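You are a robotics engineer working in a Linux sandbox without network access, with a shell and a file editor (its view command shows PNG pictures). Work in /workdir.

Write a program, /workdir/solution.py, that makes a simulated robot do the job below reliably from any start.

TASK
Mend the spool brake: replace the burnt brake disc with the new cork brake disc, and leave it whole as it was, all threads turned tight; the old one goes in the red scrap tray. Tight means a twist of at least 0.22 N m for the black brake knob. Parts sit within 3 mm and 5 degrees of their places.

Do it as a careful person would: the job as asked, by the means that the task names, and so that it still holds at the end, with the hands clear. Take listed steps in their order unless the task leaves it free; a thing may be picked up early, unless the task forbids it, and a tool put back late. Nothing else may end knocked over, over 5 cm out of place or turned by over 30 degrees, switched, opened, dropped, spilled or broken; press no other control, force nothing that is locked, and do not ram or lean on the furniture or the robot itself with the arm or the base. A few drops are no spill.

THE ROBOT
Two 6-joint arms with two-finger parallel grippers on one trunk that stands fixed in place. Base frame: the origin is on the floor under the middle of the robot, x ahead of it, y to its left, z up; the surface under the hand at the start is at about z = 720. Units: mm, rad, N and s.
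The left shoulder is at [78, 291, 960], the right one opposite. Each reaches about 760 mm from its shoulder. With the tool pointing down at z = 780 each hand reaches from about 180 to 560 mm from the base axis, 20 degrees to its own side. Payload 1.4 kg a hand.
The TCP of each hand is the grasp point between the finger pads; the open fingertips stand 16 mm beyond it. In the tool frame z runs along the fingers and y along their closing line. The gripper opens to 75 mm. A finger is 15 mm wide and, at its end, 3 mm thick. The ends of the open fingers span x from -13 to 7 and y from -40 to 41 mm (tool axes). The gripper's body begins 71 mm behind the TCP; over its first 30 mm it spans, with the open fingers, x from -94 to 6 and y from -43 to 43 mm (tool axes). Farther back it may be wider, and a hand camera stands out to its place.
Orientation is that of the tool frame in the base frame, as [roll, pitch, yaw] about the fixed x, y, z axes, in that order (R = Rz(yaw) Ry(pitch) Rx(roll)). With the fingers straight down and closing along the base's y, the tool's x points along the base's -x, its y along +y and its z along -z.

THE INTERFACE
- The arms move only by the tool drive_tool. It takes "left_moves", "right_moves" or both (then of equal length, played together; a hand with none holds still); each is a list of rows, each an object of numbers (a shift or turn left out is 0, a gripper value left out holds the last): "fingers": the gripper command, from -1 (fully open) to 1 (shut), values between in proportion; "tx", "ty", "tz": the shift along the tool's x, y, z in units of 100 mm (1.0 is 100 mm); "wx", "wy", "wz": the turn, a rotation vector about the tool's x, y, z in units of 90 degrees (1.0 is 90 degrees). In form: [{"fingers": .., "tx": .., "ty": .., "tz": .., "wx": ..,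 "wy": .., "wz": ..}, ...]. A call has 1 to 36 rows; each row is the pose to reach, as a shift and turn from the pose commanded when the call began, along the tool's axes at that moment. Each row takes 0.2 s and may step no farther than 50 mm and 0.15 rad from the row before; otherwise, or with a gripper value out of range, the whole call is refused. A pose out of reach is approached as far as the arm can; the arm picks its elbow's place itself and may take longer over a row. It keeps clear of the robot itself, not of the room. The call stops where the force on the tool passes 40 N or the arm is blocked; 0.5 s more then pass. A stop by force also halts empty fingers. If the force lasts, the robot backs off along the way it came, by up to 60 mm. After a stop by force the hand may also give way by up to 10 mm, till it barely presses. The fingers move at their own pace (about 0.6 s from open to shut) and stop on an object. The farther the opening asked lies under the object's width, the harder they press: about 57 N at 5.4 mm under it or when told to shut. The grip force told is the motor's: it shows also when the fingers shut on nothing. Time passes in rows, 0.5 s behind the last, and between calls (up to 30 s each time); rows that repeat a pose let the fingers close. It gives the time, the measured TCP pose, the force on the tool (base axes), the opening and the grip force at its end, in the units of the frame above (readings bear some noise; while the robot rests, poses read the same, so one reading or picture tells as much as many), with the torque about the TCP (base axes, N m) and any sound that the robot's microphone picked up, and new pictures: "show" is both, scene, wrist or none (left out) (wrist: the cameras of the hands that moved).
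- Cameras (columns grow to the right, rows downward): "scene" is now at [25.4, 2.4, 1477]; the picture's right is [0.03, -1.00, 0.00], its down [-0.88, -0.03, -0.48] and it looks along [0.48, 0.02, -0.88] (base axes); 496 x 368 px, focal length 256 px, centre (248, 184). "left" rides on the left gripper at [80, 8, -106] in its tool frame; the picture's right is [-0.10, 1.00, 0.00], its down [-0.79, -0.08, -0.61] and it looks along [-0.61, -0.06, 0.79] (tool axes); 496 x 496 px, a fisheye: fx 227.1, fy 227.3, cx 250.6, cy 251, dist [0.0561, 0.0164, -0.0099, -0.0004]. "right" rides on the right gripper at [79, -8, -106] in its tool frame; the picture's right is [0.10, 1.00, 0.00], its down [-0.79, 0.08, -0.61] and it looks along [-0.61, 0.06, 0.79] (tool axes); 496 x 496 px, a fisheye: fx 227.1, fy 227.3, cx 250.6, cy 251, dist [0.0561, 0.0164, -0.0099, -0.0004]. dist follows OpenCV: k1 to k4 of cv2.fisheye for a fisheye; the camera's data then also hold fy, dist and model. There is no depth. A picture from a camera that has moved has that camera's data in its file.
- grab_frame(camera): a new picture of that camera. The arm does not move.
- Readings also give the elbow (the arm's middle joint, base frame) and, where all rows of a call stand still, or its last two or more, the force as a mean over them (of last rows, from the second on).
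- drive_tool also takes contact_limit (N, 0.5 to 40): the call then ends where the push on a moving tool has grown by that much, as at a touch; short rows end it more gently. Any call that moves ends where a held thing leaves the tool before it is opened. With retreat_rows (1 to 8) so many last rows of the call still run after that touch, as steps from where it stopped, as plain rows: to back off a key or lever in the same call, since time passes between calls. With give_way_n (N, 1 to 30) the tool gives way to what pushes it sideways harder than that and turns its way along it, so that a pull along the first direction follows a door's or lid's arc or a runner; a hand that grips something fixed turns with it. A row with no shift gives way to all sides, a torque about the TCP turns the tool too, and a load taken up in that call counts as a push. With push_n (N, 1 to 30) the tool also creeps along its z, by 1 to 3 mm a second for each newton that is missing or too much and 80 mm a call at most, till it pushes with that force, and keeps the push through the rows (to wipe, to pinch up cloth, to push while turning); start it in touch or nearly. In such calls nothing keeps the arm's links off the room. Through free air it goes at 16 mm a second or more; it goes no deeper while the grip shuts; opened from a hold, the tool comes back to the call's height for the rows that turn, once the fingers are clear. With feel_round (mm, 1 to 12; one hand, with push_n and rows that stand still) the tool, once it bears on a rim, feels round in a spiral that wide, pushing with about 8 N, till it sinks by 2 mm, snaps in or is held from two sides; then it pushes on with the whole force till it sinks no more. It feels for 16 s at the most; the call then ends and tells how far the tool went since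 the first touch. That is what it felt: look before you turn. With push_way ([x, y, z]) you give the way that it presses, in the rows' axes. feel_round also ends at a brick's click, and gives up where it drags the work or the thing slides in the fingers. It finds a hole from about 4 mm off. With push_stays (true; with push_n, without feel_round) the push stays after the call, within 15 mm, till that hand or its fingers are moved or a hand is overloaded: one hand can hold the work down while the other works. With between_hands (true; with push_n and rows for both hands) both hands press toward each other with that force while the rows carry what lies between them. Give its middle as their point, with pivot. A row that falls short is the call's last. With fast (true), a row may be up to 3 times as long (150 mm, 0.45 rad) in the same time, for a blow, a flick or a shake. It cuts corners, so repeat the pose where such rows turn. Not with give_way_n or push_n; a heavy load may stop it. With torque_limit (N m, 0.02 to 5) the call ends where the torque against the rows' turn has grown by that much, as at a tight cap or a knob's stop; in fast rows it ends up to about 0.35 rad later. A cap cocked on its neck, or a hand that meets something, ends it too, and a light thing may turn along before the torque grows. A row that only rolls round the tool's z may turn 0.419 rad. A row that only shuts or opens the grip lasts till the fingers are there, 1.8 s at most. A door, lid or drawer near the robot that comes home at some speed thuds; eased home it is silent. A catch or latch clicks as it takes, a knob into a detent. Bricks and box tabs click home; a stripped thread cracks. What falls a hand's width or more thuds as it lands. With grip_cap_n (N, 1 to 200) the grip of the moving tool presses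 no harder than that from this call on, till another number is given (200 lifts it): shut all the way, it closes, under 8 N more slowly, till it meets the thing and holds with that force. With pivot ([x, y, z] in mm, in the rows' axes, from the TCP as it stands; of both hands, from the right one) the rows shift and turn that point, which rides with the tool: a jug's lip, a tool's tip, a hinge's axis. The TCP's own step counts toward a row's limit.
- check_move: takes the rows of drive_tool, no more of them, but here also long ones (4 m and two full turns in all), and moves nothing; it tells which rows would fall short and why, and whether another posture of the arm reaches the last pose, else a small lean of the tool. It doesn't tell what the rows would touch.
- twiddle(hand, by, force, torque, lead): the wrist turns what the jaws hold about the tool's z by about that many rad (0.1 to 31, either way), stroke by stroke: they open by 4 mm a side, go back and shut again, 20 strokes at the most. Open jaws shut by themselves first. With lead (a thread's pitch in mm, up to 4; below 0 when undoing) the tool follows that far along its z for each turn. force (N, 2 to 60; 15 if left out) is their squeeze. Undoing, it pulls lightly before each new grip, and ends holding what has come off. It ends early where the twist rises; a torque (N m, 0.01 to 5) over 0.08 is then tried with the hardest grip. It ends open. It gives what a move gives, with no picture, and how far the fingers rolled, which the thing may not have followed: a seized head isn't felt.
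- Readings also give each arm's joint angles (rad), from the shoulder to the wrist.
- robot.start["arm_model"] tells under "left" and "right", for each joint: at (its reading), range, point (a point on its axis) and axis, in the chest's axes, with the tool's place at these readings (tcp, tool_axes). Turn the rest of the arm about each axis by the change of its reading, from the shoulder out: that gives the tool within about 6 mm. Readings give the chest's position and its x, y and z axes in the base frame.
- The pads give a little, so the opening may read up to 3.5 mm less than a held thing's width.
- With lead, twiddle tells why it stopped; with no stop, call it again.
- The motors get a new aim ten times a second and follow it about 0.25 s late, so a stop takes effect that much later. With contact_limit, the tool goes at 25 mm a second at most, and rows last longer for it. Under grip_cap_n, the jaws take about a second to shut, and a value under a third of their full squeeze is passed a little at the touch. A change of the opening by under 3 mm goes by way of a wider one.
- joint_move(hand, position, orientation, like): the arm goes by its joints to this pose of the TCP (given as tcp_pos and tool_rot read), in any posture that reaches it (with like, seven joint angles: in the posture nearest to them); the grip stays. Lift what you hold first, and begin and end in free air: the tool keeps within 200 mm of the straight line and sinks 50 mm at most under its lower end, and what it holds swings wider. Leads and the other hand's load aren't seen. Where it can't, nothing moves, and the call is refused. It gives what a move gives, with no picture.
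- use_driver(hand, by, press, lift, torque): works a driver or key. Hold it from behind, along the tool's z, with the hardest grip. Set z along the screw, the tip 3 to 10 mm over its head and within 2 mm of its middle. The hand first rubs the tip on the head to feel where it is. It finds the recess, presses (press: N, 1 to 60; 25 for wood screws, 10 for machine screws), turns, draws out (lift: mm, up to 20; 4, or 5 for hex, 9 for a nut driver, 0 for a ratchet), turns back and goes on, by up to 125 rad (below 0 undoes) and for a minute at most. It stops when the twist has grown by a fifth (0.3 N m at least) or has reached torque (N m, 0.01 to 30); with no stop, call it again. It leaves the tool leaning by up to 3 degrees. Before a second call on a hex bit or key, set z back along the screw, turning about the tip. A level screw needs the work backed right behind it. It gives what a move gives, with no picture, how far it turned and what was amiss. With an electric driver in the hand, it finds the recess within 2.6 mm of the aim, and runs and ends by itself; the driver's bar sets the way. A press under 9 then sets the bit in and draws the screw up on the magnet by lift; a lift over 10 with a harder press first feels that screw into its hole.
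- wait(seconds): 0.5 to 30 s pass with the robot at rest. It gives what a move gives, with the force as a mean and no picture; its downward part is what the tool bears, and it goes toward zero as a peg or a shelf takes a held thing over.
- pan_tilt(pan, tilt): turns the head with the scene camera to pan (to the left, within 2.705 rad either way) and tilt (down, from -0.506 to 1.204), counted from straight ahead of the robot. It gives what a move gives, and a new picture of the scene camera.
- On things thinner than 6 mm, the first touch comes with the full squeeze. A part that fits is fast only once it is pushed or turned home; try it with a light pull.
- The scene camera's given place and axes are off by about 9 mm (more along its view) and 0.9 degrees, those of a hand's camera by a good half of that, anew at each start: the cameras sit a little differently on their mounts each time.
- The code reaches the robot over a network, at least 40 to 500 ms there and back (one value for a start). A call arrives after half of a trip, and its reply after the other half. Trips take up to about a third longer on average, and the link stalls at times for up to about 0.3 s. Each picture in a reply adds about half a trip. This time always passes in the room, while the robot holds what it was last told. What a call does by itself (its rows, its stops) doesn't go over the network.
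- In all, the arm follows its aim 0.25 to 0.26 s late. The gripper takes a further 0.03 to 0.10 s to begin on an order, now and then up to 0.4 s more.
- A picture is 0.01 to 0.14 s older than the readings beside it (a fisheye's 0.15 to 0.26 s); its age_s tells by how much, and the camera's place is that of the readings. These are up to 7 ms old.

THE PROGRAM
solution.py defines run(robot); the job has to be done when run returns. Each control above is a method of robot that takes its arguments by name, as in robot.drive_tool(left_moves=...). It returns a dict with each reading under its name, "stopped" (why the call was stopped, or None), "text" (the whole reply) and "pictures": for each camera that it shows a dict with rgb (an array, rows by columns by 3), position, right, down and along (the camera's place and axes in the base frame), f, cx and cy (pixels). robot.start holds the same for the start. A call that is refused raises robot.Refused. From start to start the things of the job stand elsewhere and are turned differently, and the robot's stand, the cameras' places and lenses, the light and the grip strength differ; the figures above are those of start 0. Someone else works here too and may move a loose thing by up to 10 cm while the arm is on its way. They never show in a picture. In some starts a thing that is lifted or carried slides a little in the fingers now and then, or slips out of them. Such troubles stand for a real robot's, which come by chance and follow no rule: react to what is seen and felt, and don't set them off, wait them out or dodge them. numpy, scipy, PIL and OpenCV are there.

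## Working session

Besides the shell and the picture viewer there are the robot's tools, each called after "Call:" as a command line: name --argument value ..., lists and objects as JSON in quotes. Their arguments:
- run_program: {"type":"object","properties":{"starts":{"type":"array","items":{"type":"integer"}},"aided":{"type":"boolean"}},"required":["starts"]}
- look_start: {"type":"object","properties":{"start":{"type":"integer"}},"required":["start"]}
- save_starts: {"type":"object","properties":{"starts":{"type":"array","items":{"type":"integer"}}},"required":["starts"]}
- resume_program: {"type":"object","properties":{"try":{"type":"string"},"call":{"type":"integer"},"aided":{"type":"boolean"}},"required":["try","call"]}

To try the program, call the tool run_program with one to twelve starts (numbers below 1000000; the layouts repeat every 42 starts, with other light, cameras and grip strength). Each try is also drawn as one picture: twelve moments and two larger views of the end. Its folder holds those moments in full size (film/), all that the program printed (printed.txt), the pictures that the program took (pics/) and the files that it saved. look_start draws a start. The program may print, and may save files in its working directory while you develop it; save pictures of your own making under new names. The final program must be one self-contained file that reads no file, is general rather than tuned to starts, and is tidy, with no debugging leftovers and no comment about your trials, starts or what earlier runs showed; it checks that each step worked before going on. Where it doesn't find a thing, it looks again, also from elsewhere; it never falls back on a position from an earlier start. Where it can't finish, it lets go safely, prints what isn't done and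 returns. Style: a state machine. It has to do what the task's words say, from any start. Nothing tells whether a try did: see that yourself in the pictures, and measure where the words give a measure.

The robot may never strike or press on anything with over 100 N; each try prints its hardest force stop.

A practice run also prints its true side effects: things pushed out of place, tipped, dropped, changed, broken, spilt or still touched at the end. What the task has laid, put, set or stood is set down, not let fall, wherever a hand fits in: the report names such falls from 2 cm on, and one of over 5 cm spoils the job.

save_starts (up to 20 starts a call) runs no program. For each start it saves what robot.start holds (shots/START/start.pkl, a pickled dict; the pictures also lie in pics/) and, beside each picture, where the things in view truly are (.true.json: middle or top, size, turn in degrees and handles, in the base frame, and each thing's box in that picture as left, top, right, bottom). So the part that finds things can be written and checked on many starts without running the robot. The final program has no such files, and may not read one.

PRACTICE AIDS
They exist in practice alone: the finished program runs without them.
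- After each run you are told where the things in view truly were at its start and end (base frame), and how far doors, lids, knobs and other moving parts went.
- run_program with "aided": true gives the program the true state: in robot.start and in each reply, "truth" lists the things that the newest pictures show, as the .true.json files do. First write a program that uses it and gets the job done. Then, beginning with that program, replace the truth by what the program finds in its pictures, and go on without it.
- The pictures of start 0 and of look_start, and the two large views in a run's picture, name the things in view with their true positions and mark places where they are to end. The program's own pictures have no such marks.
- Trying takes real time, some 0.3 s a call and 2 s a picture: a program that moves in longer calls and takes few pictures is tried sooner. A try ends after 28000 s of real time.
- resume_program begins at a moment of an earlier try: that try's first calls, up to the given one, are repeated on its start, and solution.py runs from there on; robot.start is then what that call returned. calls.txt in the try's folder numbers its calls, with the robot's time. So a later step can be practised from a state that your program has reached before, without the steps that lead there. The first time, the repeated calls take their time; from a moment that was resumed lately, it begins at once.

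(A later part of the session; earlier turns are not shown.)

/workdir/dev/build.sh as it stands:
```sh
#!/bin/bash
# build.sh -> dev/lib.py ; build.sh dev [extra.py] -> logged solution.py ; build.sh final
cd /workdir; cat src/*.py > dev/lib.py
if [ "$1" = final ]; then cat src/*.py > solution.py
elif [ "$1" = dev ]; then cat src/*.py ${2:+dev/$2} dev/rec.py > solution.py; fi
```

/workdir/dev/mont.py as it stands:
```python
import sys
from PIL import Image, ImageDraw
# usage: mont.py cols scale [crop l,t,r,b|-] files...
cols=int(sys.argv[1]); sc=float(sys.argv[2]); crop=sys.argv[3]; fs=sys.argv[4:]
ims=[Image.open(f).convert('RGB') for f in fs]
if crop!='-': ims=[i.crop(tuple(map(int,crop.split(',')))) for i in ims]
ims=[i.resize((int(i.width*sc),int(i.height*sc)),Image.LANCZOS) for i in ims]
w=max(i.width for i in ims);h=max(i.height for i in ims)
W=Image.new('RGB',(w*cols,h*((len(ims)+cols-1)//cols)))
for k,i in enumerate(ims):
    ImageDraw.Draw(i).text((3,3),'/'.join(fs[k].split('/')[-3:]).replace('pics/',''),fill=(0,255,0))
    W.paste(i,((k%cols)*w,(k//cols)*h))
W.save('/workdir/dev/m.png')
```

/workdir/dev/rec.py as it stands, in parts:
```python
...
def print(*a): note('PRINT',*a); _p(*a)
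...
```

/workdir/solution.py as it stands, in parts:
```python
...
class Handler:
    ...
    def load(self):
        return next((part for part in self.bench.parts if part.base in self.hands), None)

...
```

```bash
cd /workdir && dev/build.sh final && cmp solution.py dev/solution_041.py; sed -n '/STATE scrap/,/STATE fit_cork/p' runs/044_start2030/out.txt | cut -c1-220; grep -E "stopped|TROUBLE" runs/044_start2030/out.txt | cut -c1-150; sed -n 314,384p solution.py
```

```text
 89  313 STATE scrap_burnt_disc
 90  317   seated burnt disc True q0.92 TRUE [0, 0, 18] t0 y-96
 90  317  route burnt disc right lean 13.0 cost 6 veer 0 to [ 244.9 -325.1] off [-12.6   3.9   3. ] [0.2 2.  1. ] mount True
 91  321   home miss [-1.2 -0.4 -2.7] F [-0.6  0.3  0.6] lag [-0.9 -0.   0.5]
 93  325   home miss [-1.7 -0.9 -0.4] F [-0.1 -0.3  0.4] lag [-0.3  0.1  0.2]
 95  329    load burnt disc q0.87 w 54.8 [ 2.9  0.2 16. ] 13.0 at [ -2.9  -1.9 101.4] TRUE [-4, -2, 101] t2 y-96
 96  334    load burnt disc q0.99 w 54.8 [ 2.9  0.1 16. ] 13.0 at [-108.6 -192.1   49.3] TRUE [-109, -179, 50] t1 y172
 96  334   tray True [ 237.4 -337.4]
 97  336    load burnt disc q0.84 w 54.8 [ 3.   0.  15.6] 12.6 at [-118.7 -203.8   48. ] TRUE [-118, -190, 48] t1 y168
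101  345   let go burnt disc TRUE [-112, -193, 4] t0 y167
101  345    part burnt disc q0.98 [-113.2 -205.7    3.5] slant 1.0 TRUE [-112, -193, 4] t0 y167
101  345   tray True [ 235.1 -337.3]
101  345 STATE fit_cork_disc
225  708    stopped: stopped in row 6 (right hand): the torque grew by the amount asked; the commanded pose is now the measured one
FINGER = np.array([[5.58, 2.74, 16.3], [5.52, 7.54, -10.34], [6.03, 24.33, -52.0],
                   [4.94, 0.29, 17.17], [-7.02, -0.26, 14.92], [-46.08, 1.91, -28.7]])
FINGER_EDGES = [(0, 1, 8, 1), (1, 2, 14, 1), (4, 5, 12, -1), (3, 4, 3, -1), (3, 0, 1, 0)]


def finger_corners(corners, width, side):
    return (corners + [0, width / 2, 0]) * [1, side, 1]


def finger_outline(width):
    points, along, outward = [], [], []
    for side in (-1, 1):
        corners = finger_corners(FINGER, width, side)
        for first, last, count, way in FINGER_EDGES:
            for share in np.arange(1, count + 1) / (count + 1):
                points.append(corners[first] + share * (corners[last] - corners[first]))
                along.append(unit(corners[last] - corners[first]))
                outward.append([0, side * way, way == 0])
    return np.array(points), np.array(along), np.array(outward, float)


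def fit_mount(views, mount, width):
    """The camera's true place on the hand, from the outline of the open fingers."""
    points, along, outward = finger_outline(width)
    spread = np.array([4.5, 4.5, 4.5, 0.006, 0.006, 0.006])
    change = np.zeros(6)
    for reach in (24, 12, 6, 3, 3):
        to_camera = inverse(mount @ nudge(change))
        axes = to_camera[:3, :3].T
        found = []
        for view in views:
            pixels, normals = view.normals(carry(to_camera, points), along @ axes, outward @ axes)
            spots, good = view.edges(view.bright, pixels, normals, reach, 6)
            good &= view.sample(view.bright, spots - 2 * normals) < 90
            found.append((spots, normals, good))

        def misfit(values):
            pixels = views[0].project(carry(inverse(mount @ nudge(values)), points))
            return np.concatenate([((pixels - spots) * normals).sum(1)[good]
                                   for spots, normals, good in found])

        change = robust_fit(misfit, change, spread, max(0.5, reach / 5))
    share = np.sum(np.abs(misfit(change)) < 0.6) / (len(points) * len(views))
    return mount @ nudge(change), share


def hide_fingers(view, mount, width):
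    """Marks what the hand itself covers in its camera's picture."""
    to_camera = inverse(mount)
    root = np.array([[8, 30, -72.0], [-70, 0, -58.0], [-30, 26, -72.0]])
    shapes = [np.array([[x, y, -66.0] for x in (-90, -20, 10) for y in (-65, 0, 65)]
                       + [[x, y, -130.0] for x in (-60, 0) for y in (-45, 45)])]
    for side in (-1, 1):
        corners = finger_corners(np.vstack([FINGER, root]), width, side)
        pad = finger_corners(np.array([[5.5, 0, -10.0], [5.5, 0, -60.0]]), width, side)
        shapes.append(np.vstack([corners[[0, 1, 3, 4, 5]], pad[:1]]))
        shapes.append(np.vstack([corners[[1, 2, 5, 6, 7, 8]], pad]))
    for shape in shapes:
        view.hide(view.project(carry(to_camera, shape)))


def hand_points(opening):
    """Points that span the fingers, the gripper's body and the camera, in tool axes."""
    finger = np.array([[7, 1, 18.5], [-7, 1, 17], [6, 8, -10], [-25, 6, -10], [6, 17, -32],
                       [-48, 10, -30], [6, 26, -55], [-70, 12, -58]])
    body = [[x, y, -71] for x in (-94, -44, 6) for y in (-55, -20, 20, 55)]
    camera = [[x, y, z] for x in (40, 66, 94) for y in (-22, 0, 22) for z in (-96, -118)]
    return np.vstack([finger_corners(finger, opening, side) for side in (-1, 1)] + [body, camera])


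# ---------------------------------------------------------------- finding the stand
```

```bash
cd /workdir && cat dev/x_reach.py | head -50; sed -n 110,152p solution.py; python3 - <<'EOF'
import json,pickle,numpy as np
from scipy.spatial.transform import Rotation
L=pickle.load(open('runs/044_start2030/log.pkl','rb'))
print(L[0]['r']['arm_model']['right']['range'])
print(L[0]['r']['arm_model']['right']['point'],L[0]['r']['arm_model']['right']['tcp'])
r=L[0]['r']; p=r['pictures']['right']
def fr(p):
    F=np.eye(4); F[:3,:3]=np.array([p['right'],p['down'],p['along']]).T; F[:3,3]=p['position']; return F
T=np.eye(4); T[:3,:3]=Rotation.from_euler('xyz',r['right_tool_rot']).as_matrix(); T[:3,3]=r['right_tcp_pos']
M=np.linalg.inv(T)@fr(p)
for n in (126,128,132,133,138,139,143,144,148):
    F=fr(json.load(open(f'runs/041_start2030/pics/{n}_right.json')))@np.linalg.inv(M)
    print(n,F[:3,3].round(1),Rotation.from_matrix(F[:3,:3]).as_euler('xyz').round(3))
EOF
python3 dev/mont.py 4 0.9 - runs/041_start2030/pics/{126,128,133,144}_right.png
```

```text
def run(robot):
    J=Job(robot); h=J.hands[0]
    J.hands[1].go(J.hands[1].rest_pose()); 
    for lean,z in ((25,880),(10,840)):
        h.go(h.high_pose(-0.2,330,950,lean*DEG),h.high_pose(-0.2,450,z,lean*DEG))
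        for r in range(490,640,15):
            st=h.run([(f,None) for f in line(h.command,h.high_pose(-0.2,r,z,lean*DEG))]+[(h.high_pose(-0.2,r,z,lean*DEG),None)])
            note(lean,r,'%.0f'%h.distance(h.reading[:3,3]),h.reading[2,3],h.reply['left_joint angles'],st,h.force)
            if st: break
class Kinematics:
    """An arm of a swivel, three parallel hinges and two wrist joints whose axes meet."""

    JOINTS = [0, 1, 3, 4, 5, 6]
    LEAST_ELBOW = 0.45

    def __init__(self, model, chest):
        self.home = np.array(model["at"])[self.JOINTS]
        self.limits = np.array(model["range"])[self.JOINTS] + [0.06, -0.06]
        self.limits[2, 0] = self.LEAST_ELBOW
        self.points = carry(chest, model["point"])[self.JOINTS]
        self.axes = unit(np.array(model["axis"])[self.JOINTS] @ chest[:3, :3].T)
        axes = Rotation.from_matrix(np.array(model["tool_axes"]).T).as_matrix()
        self.tool = chest @ pose(model["tcp"], axes)
        roll = self.axes[5]
        self.wrist = self.points[5] + roll * (roll @ (self.points[4] - self.points[5]))

    def reaches(self, target):
        """Whether all joints stay well within their ranges at this pose."""
        swivel, hinge, _, _, sway, roll = self.axes
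        base, shoulder, elbow, knuckle = self.points[:4]
        motion = target @ inverse(self.tool)
        around = angle_about(swivel, self.wrist - base, carry(motion, self.wrist) - base)
        motion = swung(motion, base, -around * swivel)
        pitch = angle_about(hinge, roll, motion[:3, :3] @ roll)
        span = carry(motion, self.wrist) - turn(pitch * hinge) @ (self.wrist - knuckle) - shoulder
        upper, lower = elbow - shoulder, knuckle - elbow
        cosine = ((span @ span - upper @ upper - lower @ lower)
                  / (2 * np.linalg.norm(upper) * np.linalg.norm(lower)))
        if abs(cosine) >= 1:
            return False
        bend = np.arccos(cosine) - angle_about(hinge, upper, lower)
        lift = angle_about(hinge, upper + turn(bend * hinge) @ lower, span)
        rest = turn(-pitch * hinge) @ motion[:3, :3]
        aside = angle_about(sway, roll, rest @ roll)
        twist = angle_about(roll, sway, turn(-aside * sway) @ rest @ sway)
        angles = self.home + [around, lift, bend, pitch - lift - bend, aside, twist]
        return bool(np.all((angles > self.limits[:, 0]) & (angles < self.limits[:, 1])))

    def bearing(self, point):
        return np.arctan2(point[1] - self.points[0, 1], point[0] - self.points[0, 0])


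[[-2.58309, 3.01942], [-1.53589, 2.05949], [0.0, 0.0], [0.03491, 3.05433], [-1.53589, 1.53589], [0.03491, 3.10669], [-2.05949, 2.05949]]
[[60.0, -300.0, -40.9], [79.6, -303.9, 0.0], [79.6, -303.9, 0.0], [91.3, -306.3, 263.7], [337.3, -355.8, 237.9], [376.3, -363.6, 164.1], [337.8, -355.7, 128.6]] [294.4, -355.7, -2.6]
126 [ 255.5 -327.1  785.8] [3.111 0.241 2.041]
128 [ 249.7 -337.8  783.9] [3.112 0.234 1.975]
132 [ 246.4 -339.1  777.7] [2.998 0.234 1.688]
133 [ 246.5 -342.5  774. ] [2.926 0.22  1.666]
138 [ 250.1 -330.7  770.8] [2.861 0.188 1.717]
139 [ 249.8 -330.7  771.1] [2.862 0.187 1.717]
143 [ 247.9 -341.3  774.6] [2.963 0.257 1.686]
144 [ 248.7 -334.4  772.9] [ 2.954  0.237 -2.177]Traceback (most recent call last):
  File "<stdin>", line 12, in <module>
FileNotFoundError: [Errno 2] No such file or directory: 'runs/041_start2030/pics/148_right.json'
```

View /workdir/dev/m.png

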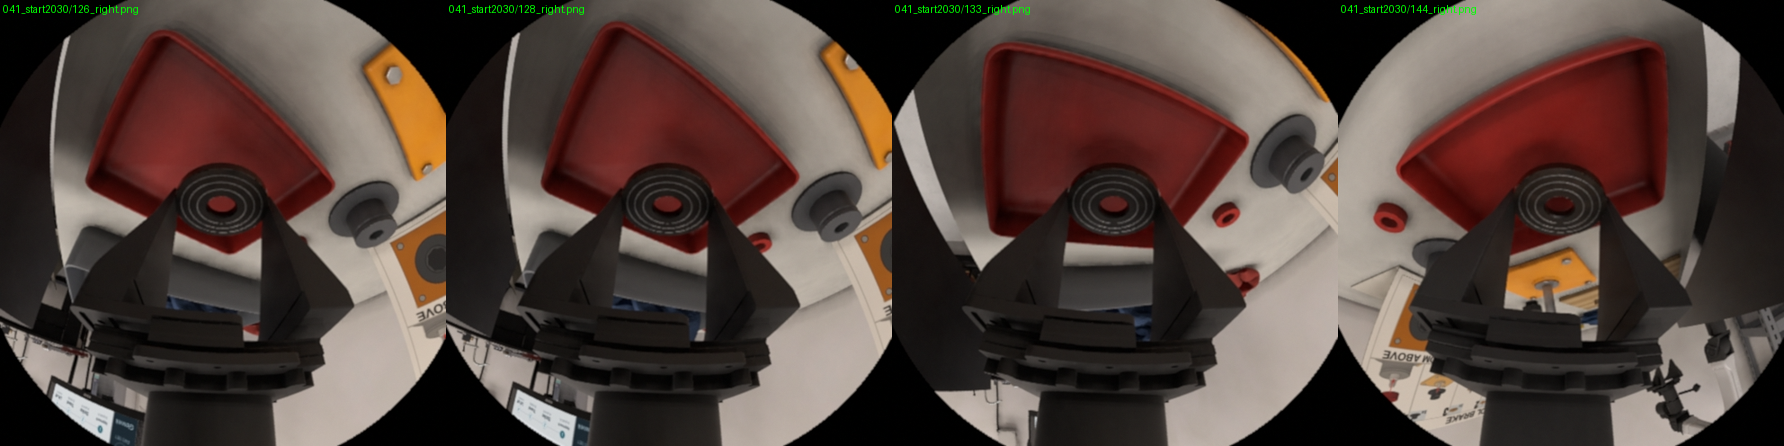

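```bash
cd /workdir; ls; ls src dev | head -100; cmp solution.py dev/solution_041.py && echo same; wc -l src/*
```

```text
dev
pics
runs
shots
solution.py
src
start0
dev:
a1.py
a10.py
a11.py
a12.py
a13.py
a14.py
a15.py
a16.py
a17.py
a18.py
a19.py
a2.py
a20.py
a21.py
a22.py
a23.py
a24.py
a3.py
a4.py
a5.py
a6.py
a7.py
a8.py
a9.py
b1.py
b2.py
b3.py
b4.py
b5.py
b6.py
b7.py
b8.py
base.py
build.sh
c1.py
c2.py
c3.py
c4.py
c5.py
c6.py
cal0.pkl
d1.py
d10.py
d11.py
d12.py
d13.py
d14.py
d15.py
d16.py
d17.py
d18.py
d2.py
d3.py
d4.py
d5.py
d6.py
d7.py
d8.py
d9.py
e1.py
e2.py
e3.py
e4.py
e5.py
e6.py
f1.py
f2.py
f3.py
f4.py
f5.py
f6.py
g1.py
g2.py
g3.py
g4.py
g5.py
g6.py
g7.py
h1.py
h2.py
h3.py
h4.py
h5.py
kin.py
lay.py
lib.py
m.png
m1.png
m2.png
mkresume.py
mont.py
oldlib.py
out.sh
ov.sh
parts.py
r0.py
rec.py
sh.py
solution_023.py
same
   10 src/00_head.py
  140 src/10_geometry.py
  231 src/20_view.py
   80 src/30_stand.py
  198 src/40_parts.py
  178 src/45_table.py
  152 src/50_hand.py
   86 src/60_plan.py
  400 src/70_handling.py
  146 src/80_thread.py
  183 src/90_job.py
 1804 total
```

```bash
cd /workdir; cat src/00_head.py src/10_geometry.py src/50_hand.py src/60_plan.py
```

```text
"""Mends the spool brake: the burnt disc goes to the scrap tray, the cork disc onto the spindle.

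The head's camera charts the table once. From then on a hand steers by its own camera: the
stand's plate tells where the hand truly is, and each part is found by fitting its outline.
The job is a state machine (class Job) that picks the next state from what is known of the
parts, so that a part that slips or is moved is looked for and fetched again.

Lengths are in mm, angles in rad; a pose is a 4 x 4 matrix in the base frame.
"""

from collections import Counter, namedtuple

import cv2
import numpy as np
from scipy import ndimage
from scipy.optimize import least_squares
from scipy.spatial.transform import Rotation

UP = np.array([0.0, 0.0, 1.0])
DEG = np.pi / 180


class Trouble(Exception):
    """A step did not work."""


# ---------------------------------------------------------------- geometry

def turn(vector):
    return cv2.Rodrigues(np.asarray(vector, float))[0]


def turn_vector(matrix):
    return Rotation.from_matrix(matrix).as_rotvec()


def pose(position=(0, 0, 0), axes=None):
    frame = np.eye(4)
    frame[:3, 3] = position
    if axes is not None:
        frame[:3, :3] = axes
    return frame


def inverse(frame):
    return pose(-frame[:3, :3].T @ frame[:3, 3], frame[:3, :3].T)


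def carry(frame, points):
    """Points given in a frame, expressed in that frame's parent."""
    return np.asarray(points, float) @ frame[:3, :3].T + frame[:3, 3]


def shifted(frame, shift):
    return pose(frame[:3, 3] + shift, frame[:3, :3])


def raised(frame, height):
    return shifted(frame, height * UP)


def swung(frame, point, vector):
    """The frame turned by a rotation vector about a point."""
    axes = turn(vector)
    return pose(point + axes @ (frame[:3, 3] - point), axes @ frame[:3, :3])


def gap(a, b):
    """Distance and angle between two poses."""
    return (np.linalg.norm(a[:3, 3] - b[:3, 3]),
            np.linalg.norm(turn_vector(a[:3, :3].T @ b[:3, :3])))


def line(a, b, step=35.0, angle=0.11):
    """Evenly spaced poses from a (left out) to b."""
    distance, twist = gap(a, b)
    count = int(max(distance / step, twist / angle)) + 1
    vector = turn_vector(b[:3, :3] @ a[:3, :3].T)
    return [pose(a[:3, 3] + (b[:3, 3] - a[:3, 3]) * share, turn(vector * share) @ a[:3, :3])
            for share in np.arange(1, count + 1) / count]


def unit(vectors):
    return vectors / (np.linalg.norm(vectors, axis=-1, keepdims=True) + 1e-12)


def heading(angle):
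    return np.array([np.cos(angle), np.sin(angle), 0.0])


def tool_axes(yaw, lean):
    """Fingers down and leaning forward along the heading, their closing line level."""
    return turn([0, 0, yaw]) @ turn([0, -lean, 0]) @ np.diag([-1.0, 1.0, -1.0])


def angle_about(axis, a, b):
    """The turn about an axis that takes one direction toward another."""
    return np.arctan2(axis @ np.cross(a, b), a @ b - (a @ axis) * (b @ axis))


def levelled(frame, height):
    """The frame stood upright at a height."""
    return pose(np.r_[frame[:2, 3], height], turn(np.arctan2(frame[1, 0], frame[0, 0]) * UP))


def slant(frame):
    return np.arccos(min(frame[2, 2], 1.0))


class Kinematics:
    """An arm of a swivel, three parallel hinges and two wrist joints whose axes meet."""

    JOINTS = [0, 1, 3, 4, 5, 6]
    LEAST_ELBOW = 0.45

    def __init__(self, model, chest):
        self.home = np.array(model["at"])[self.JOINTS]
        self.limits = np.array(model["range"])[self.JOINTS] + [0.06, -0.06]
        self.limits[2, 0] = self.LEAST_ELBOW
        self.points = carry(chest, model["point"])[self.JOINTS]
        self.axes = unit(np.array(model["axis"])[self.JOINTS] @ chest[:3, :3].T)
        axes = Rotation.from_matrix(np.array(model["tool_axes"]).T).as_matrix()
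        self.tool = chest @ pose(model["tcp"], axes)
        roll = self.axes[5]
        self.wrist = self.points[5] + roll * (roll @ (self.points[4] - self.points[5]))

    def reaches(self, target):
        """Whether all joints stay well within their ranges at this pose."""
        swivel, hinge, _, _, sway, roll = self.axes
        base, shoulder, elbow, knuckle = self.points[:4]
        motion = target @ inverse(self.tool)
        around = angle_about(swivel, self.wrist - base, carry(motion, self.wrist) - base)
        motion = swung(motion, base, -around * swivel)
        pitch = angle_about(hinge, roll, motion[:3, :3] @ roll)
        span = carry(motion, self.wrist) - turn(pitch * hinge) @ (self.wrist - knuckle) - shoulder
        upper, lower = elbow - shoulder, knuckle - elbow
        cosine = ((span @ span - upper @ upper - lower @ lower)
                  / (2 * np.linalg.norm(upper) * np.linalg.norm(lower)))
        if abs(cosine) >= 1:
            return False
        bend = np.arccos(cosine) - angle_about(hinge, upper, lower)
        lift = angle_about(hinge, upper + turn(bend * hinge) @ lower, span)
        rest = turn(-pitch * hinge) @ motion[:3, :3]
        aside = angle_about(sway, roll, rest @ roll)
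        twist = angle_about(roll, sway, turn(-aside * sway) @ rest @ sway)
        angles = self.home + [around, lift, bend, pitch - lift - bend, aside, twist]
        return bool(np.all((angles > self.limits[:, 0]) & (angles < self.limits[:, 1])))

    def bearing(self, point):
        return np.arctan2(point[1] - self.points[0, 1], point[0] - self.points[0, 0])


# ---------------------------------------------------------------- an arm with its hand

OPEN = 75.0
PLATFORM_FRONT, PLATFORM_SIDE, PLATFORM_TOP = 174.0, 445.0, 856.0


class Hand:
    """Its poses are true ones: the readings, corrected by what its camera last saw."""

    def __init__(self, robot, side):
        self.robot, self.side = robot, side
        start = robot.start
        chest = pose(start["chest position"],
                     Rotation.from_matrix(np.array(start["chest axes"]).T).as_matrix())
        self.arm = Kinematics(start["arm_model"][side], chest)
        self.take(start)
        self.command = self.reading
        self.offset, self.tilt, self.corrected = np.zeros(3), np.eye(3), False
        self.open_views = [View(start["pictures"][side])]
        self.mount = inverse(self.reading) @ self.open_views[0].frame
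        self.told_mount, self.calibrated = self.mount, False

    def take(self, reply):
        self.reply = reply
        axes = Rotation.from_euler("xyz", reply[self.side + "_tool_rot"]).as_matrix()
        self.reading = pose(reply[self.side + "_tcp_pos"], axes)
        self.width = reply[self.side + "_width"]
        self.moment = np.array(reply[self.side + "_moment"])

    def as_true(self, frame):
        return pose(frame[:3, 3] + self.offset, self.tilt @ frame[:3, :3])

    def as_read(self, frame):
        return pose(frame[:3, 3] - self.offset, self.tilt.T @ frame[:3, :3])

    @property
    def frame(self):
        return self.as_true(self.reading)

    @property
    def aim(self):
        return self.as_true(self.command)

    @property
    def lag(self):
        """The shift and turn by which it falls short of its aim."""
        return ((self.aim[:3, 3] - self.frame[:3, 3]).clip(-14, 14),
                turn_vector(self.aim[:3, :3] @ self.frame[:3, :3].T).clip(-0.1, 0.1))

    def correct(self, camera):
        """Takes in the camera's true pose."""
        true = camera @ inverse(self.mount)
        self.offset = true[:3, 3] - self.reading[:3, 3]
        self.tilt = true[:3, :3] @ self.reading[:3, :3].T
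        self.corrected = True

    def bearing(self, frame):
        return self.arm.bearing(frame[:3, 3])

    def platform_depth(self, frame):
        """How far the hand would have to rise to be clear of the robot's own platform."""
        points = carry(self.as_read(frame), hand_points(OPEN))
        over = (points[:, 0] < PLATFORM_FRONT) & (np.abs(points[:, 1]) < PLATFORM_SIDE)
        return np.max(PLATFORM_TOP - points[over, 2], initial=-np.inf)

    def is_blind(self, frame, point):
        """Whether the platform would hide a point from its camera."""
        camera, point = (self.as_read(frame) @ self.mount)[:3, 3], point - self.offset
        share = max(camera[2] - PLATFORM_TOP, 0) / max(camera[2] - point[2], 1)
        return camera[0] + share * (point[0] - camera[0]) < PLATFORM_FRONT

    def strain(self, frame):
        """The cost of having little reach to spare, there and well above; infinite with none."""
        if self.platform_depth(frame) <= 0 and self.arm.reaches(self.as_read(frame)):
            higher = raised(frame, max(30, TABLE + 140 - frame[2, 3]))
            outward = heading(self.bearing(frame))
            for spare, cost in ((28, 0.0), (16, 3.0), (5, 12.0)):
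                if self.arm.reaches(self.as_read(shifted(higher, spare * outward))):
                    return cost
        return np.inf

    def distance(self, point):
        return np.linalg.norm(point[:2] - self.arm.points[0, :2])

    def high_pose(self, bearing, radius, height=990.0, lean=0.2):
        """A pose well over the table, in a direction from the shoulder."""
        point = np.r_[self.arm.points[0, :2], height] + radius * heading(bearing)
        return self.as_true(pose(point, tool_axes(bearing, lean)))

    def porch(self, frame):
        """The pose by which it comes from its rest to a place over the table, and goes back."""
        return self.high_pose(self.bearing(frame), np.clip(self.distance(frame[:3, 3]), 270, 340))

    def rest_pose(self):
        return self.high_pose(0.8 if self.side == "left" else -0.8, 275)

    def lookout(self, point):
        """A pose from which its camera overlooks a place."""
        radius = np.clip(self.distance(point) + 20, 270, 400)
        return self.high_pose(np.clip(self.arm.bearing(point), -1.2, 1.2), radius, 900.0, 0.0)

    def steer(self, target, lag=None):
        """The aim that makes up for the soft arm's lag, by default its present one."""
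        shift, sag = self.lag if lag is None else lag
        return pose(target[:3, 3] + shift, turn(sag) @ target[:3, :3])

    def run(self, steps, **options):
        """Plays (pose as read, opening or None) pairs; tells why it stopped, if it did."""
        for first in range(0, len(steps), 36):
            batch, rows = steps[first:first + 36], []
            for frame, opening in batch:
                step = inverse(self.command) @ frame
                values = np.r_[step[:3, 3] / 100, turn_vector(step[:3, :3]) / (90 * DEG)]
                rows.append(dict(zip(("tx", "ty", "tz", "wx", "wy", "wz"), values.tolist())))
                if opening is not None:
                    rows[-1]["fingers"] = float(1 - 2 * opening / OPEN)
            try:
                self.take(self.robot.drive_tool(**{self.side + "_moves": rows}, **options))
            except self.robot.Refused as refusal:
                raise Trouble(f"a move was refused: {refusal}") from refusal
            self.command = batch[-1][0]
            if self.reply["stopped"] or "out of reach" in self.reply["text"]:
                self.command = self.reading
                return self.reply["stopped"] or "the arm fell short"
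        return None

    def go(self, *stations, step=35.0, opening=None, **options):
        """Moves in straight lines and comes to rest."""
        frames, last = [], self.aim
        for station in stations:
            frames += line(last, station, step) + [station]
            last = station
        stopped = self.run([(self.as_read(frame), opening) for frame in frames + [last]], **options)
        if stopped:
            raise Trouble(stopped)

    def view(self):
        picture = self.reply["pictures"][self.side]
        if not self.calibrated and self.width > OPEN - 1:
            self.open_views.append(View(picture))
            mount, share = fit_mount(self.open_views[-3:], self.told_mount, OPEN)
            if share > 0.5:
                self.mount, self.calibrated = mount, share > 0.75
        view = View(picture, self.frame @ self.mount)
        hide_fingers(view, self.mount, self.width)
        return view

    def look(self, *stations, **options):
        self.go(*stations, show="wrist", **options)
        return self.view()


# ---------------------------------------------------------------- choosing hands and postures

LEANS = np.array([-32, -26, -20, -14, -8, 0, 7, 13, 19, 25, 30, 35]) * DEG
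VEERS = np.array([0, -12, 12, -25, 25, -40, 40, -55, 55, -70, 70]) * DEG
EASY_LEAN = 11 * DEG
MOST_COST = 115             # a dearer way would have the hand strike something
SWING = 45 * DEG            # the hand turns the knob from this far on one side to the other

Posture = namedtuple("Posture", "cost frame yaw")
Route = namedtuple("Route", "cost hand hold take give")


def cheapest(options):
    return min((option for option in options if option is not None and option.cost < MOST_COST),
               key=lambda option: option.cost, default=None)


class Planner:
    """Weighs the ways of handling one part: the hand should lean little and touch nothing."""

    def __init__(self, bench, part):
        self.bench, self.part = bench, part
        self.heights = bench.heights(part)
        self.points = hand_points(OPEN)

    def intrusion(self, frame):
        """The cost of what the hand would touch or come close to."""
        depths = self.bench.depths(self.heights, carry(frame, self.points))
        tips = 3 * (depths - max(3 - self.part.low, 0))
        return 0.5 * np.maximum(np.where(self.points[:, 2] > 0, tips, depths + 8), 0).sum()

    def posture(self, hand, hold, places):
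        """The best of these (cost, pose) places and a heading there, or None."""
        options = []
        for cost, frame in places:
            swing = SWING if self.part is self.bench.knob and self.bench.on_axis(frame) else 0.0
            for veer in VEERS:
                yaw = hand.bearing(frame) + veer
                grasps = [grasp(frame, yaw + side, hold) for side in {-swing, 0.0, swing}]
                rim = frame[:3, 3] - [self.part.radius, 0, 0]
                price = (cost + 0.1 * abs(veer) / DEG + max(map(self.intrusion, grasps))
                         + 15 * hand.is_blind(grasp(frame, yaw, hold), rim))
                options.append((Posture(price, frame, yaw), grasps))
        best = None
        for posture, grasps in sorted(options, key=lambda option: option[0].cost):
            if best and posture.cost >= best.cost:
                break
            strain = max(map(hand.strain, grasps))
            best = cheapest([best, posture._replace(cost=posture.cost + strain)])
        return best

    def route(self, hands, source, places):
        """The best way to take the part and set it down at one of the places, or None."""
        best, least = None, min((cost for cost, _ in places), default=0)
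        for lean in sorted(LEANS, key=lambda lean: abs(lean - EASY_LEAN)):
            hold = self.part.hold(lean)
            cost = 0.35 * abs(lean - EASY_LEAN) / DEG + 4 * (lean > 32 * DEG)
            for hand in hands:
                take = self.posture(hand, hold, [(cost, source)])
                if take is None or best and take.cost + least >= best.cost:
                    continue
                give = self.posture(hand, hold, places)
                if give is not None:
                    best = cheapest([best, Route(take.cost + give.cost, hand, hold, take, give)])
        return best

    def relays(self, hands, places):
        """Spots on the table from which the part can be taken on to one of the places."""
        onward = [(cost, frame, self.route(hands, frame, places))
                  for cost, frame in self.bench.spots(self.part)]
        return [(cost + route.cost, frame) for cost, frame, route in onward if route]

    def safe_level(self, hand, start, goal, hold):
        """The lowest height at which the hand, with what it holds, can pass between two poses."""
        points = self.points
        if hold is not None:
            rims = self.part.rims()[0][::4]
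            points = np.vstack([points, carry(hold, rims), carry(hold, rims / 2), hold[:3, 3]])

        def level(frame):
            depth = self.bench.depths(self.heights, carry(frame, points)).max()
            return frame[2, 3] + max(depth + 18, hand.platform_depth(frame) + 10)

        return max(map(level, [start] + line(start, goal, 10.0, 0.06)))
```

```bash
cd /workdir; cat src/70_handling.py
```

```text
# ---------------------------------------------------------------- handling the parts

# How far a part's pose may be off, along and about its own axes.
LYING = [5, 5, 5, 0.03, 0.03]
SPOTTED = [8, 8, 10, 0.05, 0.05]
SEATED = [0.3, 0.3, 5, 0.005, 0.005]
HELD = [4, 1, 4, 0.04, 0.06]
SLID = [9, 1, 9, 0.06, 0.25]

LANDING_STEP = 4.0          # short, as the hard fingertips may reach the table before the part


def around(point):
    """A point, and a ring of points about it."""
    return [point] + [point + 160 * heading(angle) for angle in np.arange(6) * 60 * DEG]


class Handler:
    """Picks parts up and sets them down, with one hand at work and the other at rest."""

    def __init__(self, robot):
        self.robot, self.bench = robot, Bench()
        self.hands = [Hand(robot, "left"), Hand(robot, "right")]
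        self.hand = None
        self.loose = False      # the held part has slid too far to be fitted as it is

    @property
    def load(self):
        return next((part for part in self.bench.parts if part.base in self.hands), None)

    # ------------------------------------------------------------ moving

    def rest(self):
        """Takes the working hand out of the way."""
        hand = self.hand
        if hand is not None:
            porch = hand.porch(hand.aim)
            level = Planner(self.bench, None).safe_level(hand, hand.aim, porch, None)
            clear = raised(hand.aim, np.clip(level - hand.aim[2, 3], 0, 90))
            hand.go(clear, porch, hand.rest_pose(), step=45, opening=OPEN)
        self.hand = None

    def employ(self, hand):
        """Makes this the working hand; the first time, it takes its bearings from the stand."""
        if hand is not self.hand and not hand.corrected:
            point = self.bench.stand.frame[:3, 3]
            if hand.distance(point) < 640:
                self.finds_stand(self.travel(hand, hand.lookout(point), opening=OPEN))

    def travel(self, hand, goal, **options):
        """Takes the hand over everything in its way, as low as it can, and returns its view."""
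        start, stations = hand.aim, []
        if hand is not self.hand:
            self.rest()
            start = hand.porch(goal)
            stations, self.hand = [start], hand
        load = self.load
        level = Planner(self.bench, load).safe_level(hand, start, goal, load and load.local)
        stations += [raised(frame, level - frame[2, 3]) for frame in (start, goal)
                     if level > frame[2, 3]]
        return hand.look(*stations, goal, **options)

    def home_in(self, target, observe, within, tries):
        """Steers the hand by sight to where target() wants it; returns the shift still missing.

        It always arrives from above, as the joints' friction then holds it back by the same."""
        hand = self.hand
        for _ in range(tries):
            goal = hand.steer(target())
            above = [raised(goal, 12)] if hand.aim[2, 3] < goal[2, 3] + 7 else []
            observe(hand.look(*above, goal, step=8))
            miss, angle = target()[:3, 3] - hand.frame[:3, 3], gap(hand.frame, target())[1]
            if np.linalg.norm(miss * [1, 1, 0.7]) < within and angle < within * DEG:
                break
        return miss

    # ------------------------------------------------------------ seeing

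    def finds_stand(self, view):
        """Corrects the hand's pose by the stand or, where that has been moved, the stand's."""
        hand, stand = self.hand, self.bench.stand
        seen = fit_stand(view, stand.frame)
        if seen is None:
            rough = stand.find(view, stand.frame[:3, 3], 140)
            seen = None if rough is None else fit_stand(view, rough)
        if seen is None:
            return False
        seen = min((seen @ pose(axes=turn(k * 90 * DEG * UP)) for k in range(4)),
                   key=lambda each: gap(view.frame @ each, stand.frame)[1])
        found = levelled(view.frame @ seen, TABLE)
        distance, angle = gap(found, stand.frame)
        if distance > (18 if hand.corrected else 60) or angle > (6 if hand.corrected else 10) * DEG:
            stand.frame = found
        view.frame = stand.frame @ inverse(seen)
        hand.correct(view.frame)
        for other in self.hands:
            if not other.corrected:
                other.offset = hand.offset * [1, 1, 0]
        return True

    def sight_stand(self, view):
        if not self.finds_stand(view):
            raise Trouble("the stand is not in sight")

    def finds_tray(self, view):
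        """Brings up to date where the tray stands, if the view shows its outline."""
        tray = self.bench.tray
        guesses, rough = [tray.frame], tray.find(view, tray.frame[:3, 3], 130, tray.height - 4)
        if rough is not None:
            guesses += [pose(rough[:3, 3], tray.frame[:3, :3]), rough]
        fits = [fit_slab(view, guess, (tray.half, tray.height, 2.0), view.redless(), 5)
                for guess in guesses]
        for seen, support in sorted(fits, key=lambda fit: -fit[1].sum()):
            if support.sum() >= 24 and tray.fills(view, view.frame @ seen):
                tray.frame = levelled(view.frame @ seen, TABLE)
                return True
        return False

    def sight_tray(self, view):
        """Finds the tray, from other places too if the view does not show it."""
        for point in around(self.bench.tray.frame[:3, 3]):
            if self.finds_tray(view):
                return
            view = self.travel(self.hand, self.hand.lookout(point))
            self.sight_load(view)
        raise Trouble("the scrap tray is not to be found")

    def spot_part(self, view, part, middle, half):
        """The part's pose where a view shows it within a square, or None."""
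        fits = [fit_part(view, part, pose(point), SPOTTED)
                for point in part_candidates(view, part, middle, half)]
        fits = [fit for fit in fits if self.bench.may_lie(part, fit[0][:3, 3])]
        frame, quality = max(fits, key=lambda fit: fit[1], default=(None, 0))
        return frame if quality > 0.7 else None

    def sight_part(self, part, view):
        """Brings up to date where a part lies as seen from the working hand."""
        if part.base is self.bench.stand:
            self.sight_stand(view)
            return
        frame, quality = fit_part(view, part, part.frame, LYING)
        if quality < 0.7:
            spotted = self.spot_part(view, part, part.frame[:3, 3], 130)
            if spotted is not None or quality < 0.35 or gap(frame, part.frame)[0] > 4:
                frame = spotted
        if frame is None:
            part.lose()
            raise Trouble(f"the {part.name} is not where it was")
        part.put(None, frame)

    def sight_load(self, view):
        """Checks that the hand still holds its part, and sees how that sits in the fingers now."""
        part, hand = self.load, self.hand
        self.check_grip(part)
        (frame, quality), enough = fit_part(view, part, part.frame, HELD), 0.65
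        for drop in np.arange(0, part.height - part.low + 4, 10):
            if quality < (enough if drop else 0.8):
                guess = raised(part.frame, -drop)
                slid, better = fit_part(view, part, guess, SLID, (24, 16, 10, 6, 3, 3))
                if better > max(quality + 0.1, 0.55):
                    frame, quality, enough = slid, better, 0.55
        if quality > enough:
            part.put(hand, frame)
            self.loose |= not part.is_well_held()
        part.hide(view)
        return quality > 0.45

    def sight_both(self, view):
        """Sees the held part and the stand, and checks that the hold will do for fitting it."""
        if not self.sight_load(view) or self.loose:
            self.loose = True
            raise Trouble(f"the {self.load.name} does not sit well in the fingers")
        self.sight_stand(view)

    def grips(self, part):
        return part.squeeze + 3 < self.hand.width < part.width + 5

    def check_grip(self, part):
        if not self.grips(part):
            raise Trouble(f"the {part.name} is not between the fingers")

    def is_seated(self, part, view, slack=0.0):
        """Whether a view shows the part on the spindle, on its seat or within a slack over it."""
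        seat = raised(self.bench.seat(part), slack / 2)
        frame, quality = fit_part(view, part, seat, SEATED)
        return quality > 0.55 and gap(frame, seat)[0] < 3.5 + slack / 2

    def is_on_stand(self, part, view):
        return self.is_seated(part, view, THREAD_LENGTH if part is self.bench.knob else 0.0)

    def check_on_top(self, part, view):
        """Checks that a part shows on the stand; if not, what belongs over it is in doubt."""
        if not self.is_on_stand(part, view):
            for doubted in self.bench.parts[:self.bench.parts.index(part)] or [part]:
                doubted.lose()
            raise Trouble(f"the {part.name} does not show on the stand")

    # ------------------------------------------------------------ taking

    def places(self, part, base):
        """Where a part may be set down on the stand, in the tray or (None) on the table."""
        bench = self.bench
        if base is bench.stand:
            return [(0.0, bench.seat(part))]
        if base is bench.tray:
            return [(0.15 * np.hypot(x, y), base.frame @ pose([x, y, base.face]))
                    for x in (0, -12, 12) for y in (0, -25, 25)]
        kept = []
        if bench.hub.base is bench.stand and bench.cork.base is None:
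            route = self.plan(bench.cork, bench.stand, self.hands)
            if route and not bench.on_axis(route.give.frame):
                kept.append((bench.cork, route.give.frame))
            if part is not bench.hub:
                spots = bench.spots(bench.hub, kept)
                route = Planner(bench, bench.hub).route(self.hands, bench.hub.frame, spots)
                kept += [(bench.hub, route.give.frame)] if route else []
        return bench.spots(part, kept)

    def plan(self, part, base, hands):
        """The best route to one of the part's places or, failing that, to a spot on the way."""
        planner, places = Planner(self.bench, part), self.places(part, base)
        route = planner.route(hands, part.frame, places)
        if route is None and base is not None:
            route = planner.route(hands, part.frame, planner.relays(self.hands, places))
        return route

    def hover(self, part, route):
        """The pose from which the hand looks at a part before it takes it."""
        top = part.frame[2, 3] + part.height
        if self.bench.on_axis(part.frame):
            top = max(top, TABLE + SPINDLE_TOP)
        return raised(grasp(part.frame, route.take.yaw, route.hold),
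                      top + 28 - part.frame[2, 3] - part.low)

    def approach(self, part, base):
        """Brings an open hand over the part, in a posture that will also do for setting it down."""
        route, fitted = self.plan(part, base, self.hands), part.base is self.bench.stand
        for _ in range(4):
            if route is None:
                raise Trouble(f"no hand can take the {part.name} there")
            hand = route.hand
            if not fitted:
                self.employ(hand)
            view = self.travel(hand, self.hover(part, route), opening=OPEN)
            self.sight_part(part, view)
            route = self.plan(part, base, [hand]) or self.plan(part, base, self.hands)
            if route is not None and route.hand is hand:
                distance, angle = gap(hand.frame, self.hover(part, route))
                if distance < 22 and angle < 15 * DEG:
                    if fitted:
                        self.check_on_top(part, view)
                    return route
        raise Trouble(f"the hand does not get over the {part.name}")

    def straddle(self, part, route, rise=0.0):
        """Lowers the open fingers round the part."""
        def target(height):
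            return lambda: raised(grasp(part.frame, route.take.yaw, route.hold), rise + height)

        def observe(view):
            self.sight_part(part, view)

        miss = self.home_in(target(part.height - part.low + 8 - rise), observe, 4, 3)
        if np.linalg.norm(miss) < 6:
            miss = self.home_in(target(0), observe, 2.0, 4)
        if np.linalg.norm(miss[:2]) > 3.5 or not -5.5 < miss[2] < 3:
            raise Trouble(f"the fingers do not get round the {part.name}")

    def fetch(self, part, base):
        """Picks the part up and lifts it clear."""
        route = self.approach(part, base)
        hand, threaded = self.hand, self.bench.on_axis(part.frame)
        propped = threaded or self.bench.board.beyond(part.frame[:3, 3]) < 0
        self.straddle(part, route, 0.0 if propped else max(-part.low, 0))
        lift = TABLE + SPINDLE_TOP + 20 - part.frame[2, 3] if threaded else 30
        hand.go(opening=part.squeeze)
        self.check_grip(part)
        between = carry(inverse(hand.frame), part.frame[:3, 3]) * [1, 0, 1]
        part.put(hand, hand.frame @ pose(between, route.hold[:3, :3]))
        self.loose = False
        goal = raised(hand.aim, max(lift, 30) + 4)
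        self.sight_load(hand.look(goal, step=8))
        if goal[2, 3] - hand.frame[2, 3] > 20:
            raise Trouble(f"the {part.name} does not come up")

    # ------------------------------------------------------------ setting down

    def bring(self, part, base, fit=None):
        """Takes a part to the stand, the tray or (None) the table, or one leg of the way.

        One that sits loose goes by way of the table, where it is taken anew."""
        if self.load is not part:
            self.fetch(part, base)
        planner, places = Planner(self.bench, part), self.places(part, base)
        give = planner.posture(self.hand, part.local, places)
        if base is not None and (give is None or base is self.bench.stand and self.loose):
            base = None
            give = planner.posture(self.hand, part.local, planner.relays(self.hands, places))
        if give is None:
            raise Trouble(f"there is no place for the {part.name}")
        if base is self.bench.stand:
            over = self.on_spindle(part, give.yaw, SPINDLE_TOP + 20)
            self.sight_both(self.travel(self.hand, over))
            if gap(over, self.on_spindle(part, give.yaw, SPINDLE_TOP + 20))[0] < 30:
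                (fit or self.slide_on)(part, give.yaw)
        else:
            self.set_down(part, base, give)

    def let_go(self, part, base, frame):
        """Opens the fingers, draws them off upward and returns the view from there."""
        hand = self.hand
        hand.go(raised(hand.aim, max(hand.frame[2, 3] - hand.aim[2, 3], 0)))
        hand.go(opening=min(part.width + 20, OPEN))
        part.put(base, frame)
        top = TABLE + SPINDLE_TOP if self.bench.on_axis(frame) else frame[2, 3]
        rise = max(top - frame[2, 3] - 16, part.height) - part.low + 28
        return hand.look(raised(hand.aim, rise), step=12)

    def carry_over(self, part, give):
        """Brings the held part over a place and returns the view from there."""
        view = self.travel(self.hand, raised(grasp(give.frame, give.yaw, part.local), 45))
        self.sight_load(view)
        return view

    def set_down(self, part, base, give):
        """Sets the held part down in the tray or (None) on the table, and looks where it lies."""
        hand, bench = self.hand, self.bench
        view = self.carry_over(part, give)
        if base is bench.tray:
            self.sight_tray(view)
            give = Planner(bench, part).posture(hand, part.local, self.places(part, base))
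            if give is None:
                raise Trouble("the hand does not reach into the scrap tray")
            self.carry_over(part, give)
        elif not bench.is_free(view, give.frame[:3, 3], part):
            raise Trouble(f"the place for the {part.name} is taken")
        under = min(part.low, 0)
        low = hand.steer(raised(grasp(give.frame, give.yaw, part.local), -under - 9))
        hand.go(raised(low, hand.aim[2, 3] - low[2, 3]), low, step=LANDING_STEP)
        self.check_grip(part)
        view = self.let_go(part, None, pose(part.frame[:3, 3] + under * UP))
        self.sight_part(part, view)
        if base is bench.tray:
            part.hide(view)
            self.finds_tray(view)
            if base.beyond(part.frame[:3, 3]) < -20:
                part.put(base, part.frame)

    def on_spindle(self, part, yaw, height):
        """The hand's pose with the held part on the spindle's axis, at a height over the table."""
        return grasp(raised(self.bench.stand.frame, height), yaw, part.local)

    def line_up(self, part, yaw, height, within):
        miss = self.home_in(lambda: self.on_spindle(part, yaw, height), self.sight_both, within, 4)
        if np.linalg.norm(miss[:2]) > 3:
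            raise Trouble(f"the {part.name} does not line up with the spindle")

    def lower(self, part, yaw):
        """Slides the held part down the spindle, step by step.

        At the shoulder under the thread and wherever it sticks, it is wiggled with a light push."""
        hand, sticking, lag = self.hand, 0, self.hand.lag
        for _ in range(16):
            height = part.frame[2, 3] - TABLE
            if height - part.seat < (6 if sticking > 1 else 2.5):
                return
            if sticking > 4:
                break
            effort = sticking + (-4 < height - SHOULDER <= 10)
            floor = SHOULDER + 4 if height - SHOULDER > 10 else part.seat - 4
            depth = max(height - (8 + 3 * effort if effort else 20), floor - 2 * sticking)
            goal = hand.steer(self.on_spindle(part, yaw, depth), lag)
            wiggle = [swung(shifted(goal, min(2 + 2.5 * effort, 12) * heading(angle)),
                            part.frame[:3, 3], 0.1 * np.sin(angle) * UP)
                      for angle in np.arange(6 if effort else 0) * 60 * DEG]
            view = hand.look(*wiggle, goal, step=8)
            if sticking:
                self.sight_load(view)
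            else:
                self.check_grip(part)
                part.hide(view)
            self.finds_stand(view)
            progress = (height + TABLE - part.frame[2, 3]) / (height - depth)
            sticking = sticking + 1 if progress < 0.45 else 0
            if progress > 0.8:
                lag = hand.lag
        raise Trouble(f"the {part.name} does not slide down the spindle")

    def slide_on(self, part, yaw):
        """Lowers the held part along the spindle and leaves it on its seat."""
        bench = self.bench
        self.line_up(part, yaw, SPINDLE_TOP + 10, 2.0)
        self.lower(part, yaw)
        view = self.let_go(part, bench.stand, bench.seat(part))
        self.sight_stand(view)
        if not self.is_seated(part, view):
            part.lose()
            raise Trouble(f"the {part.name} is not on its seat")
```

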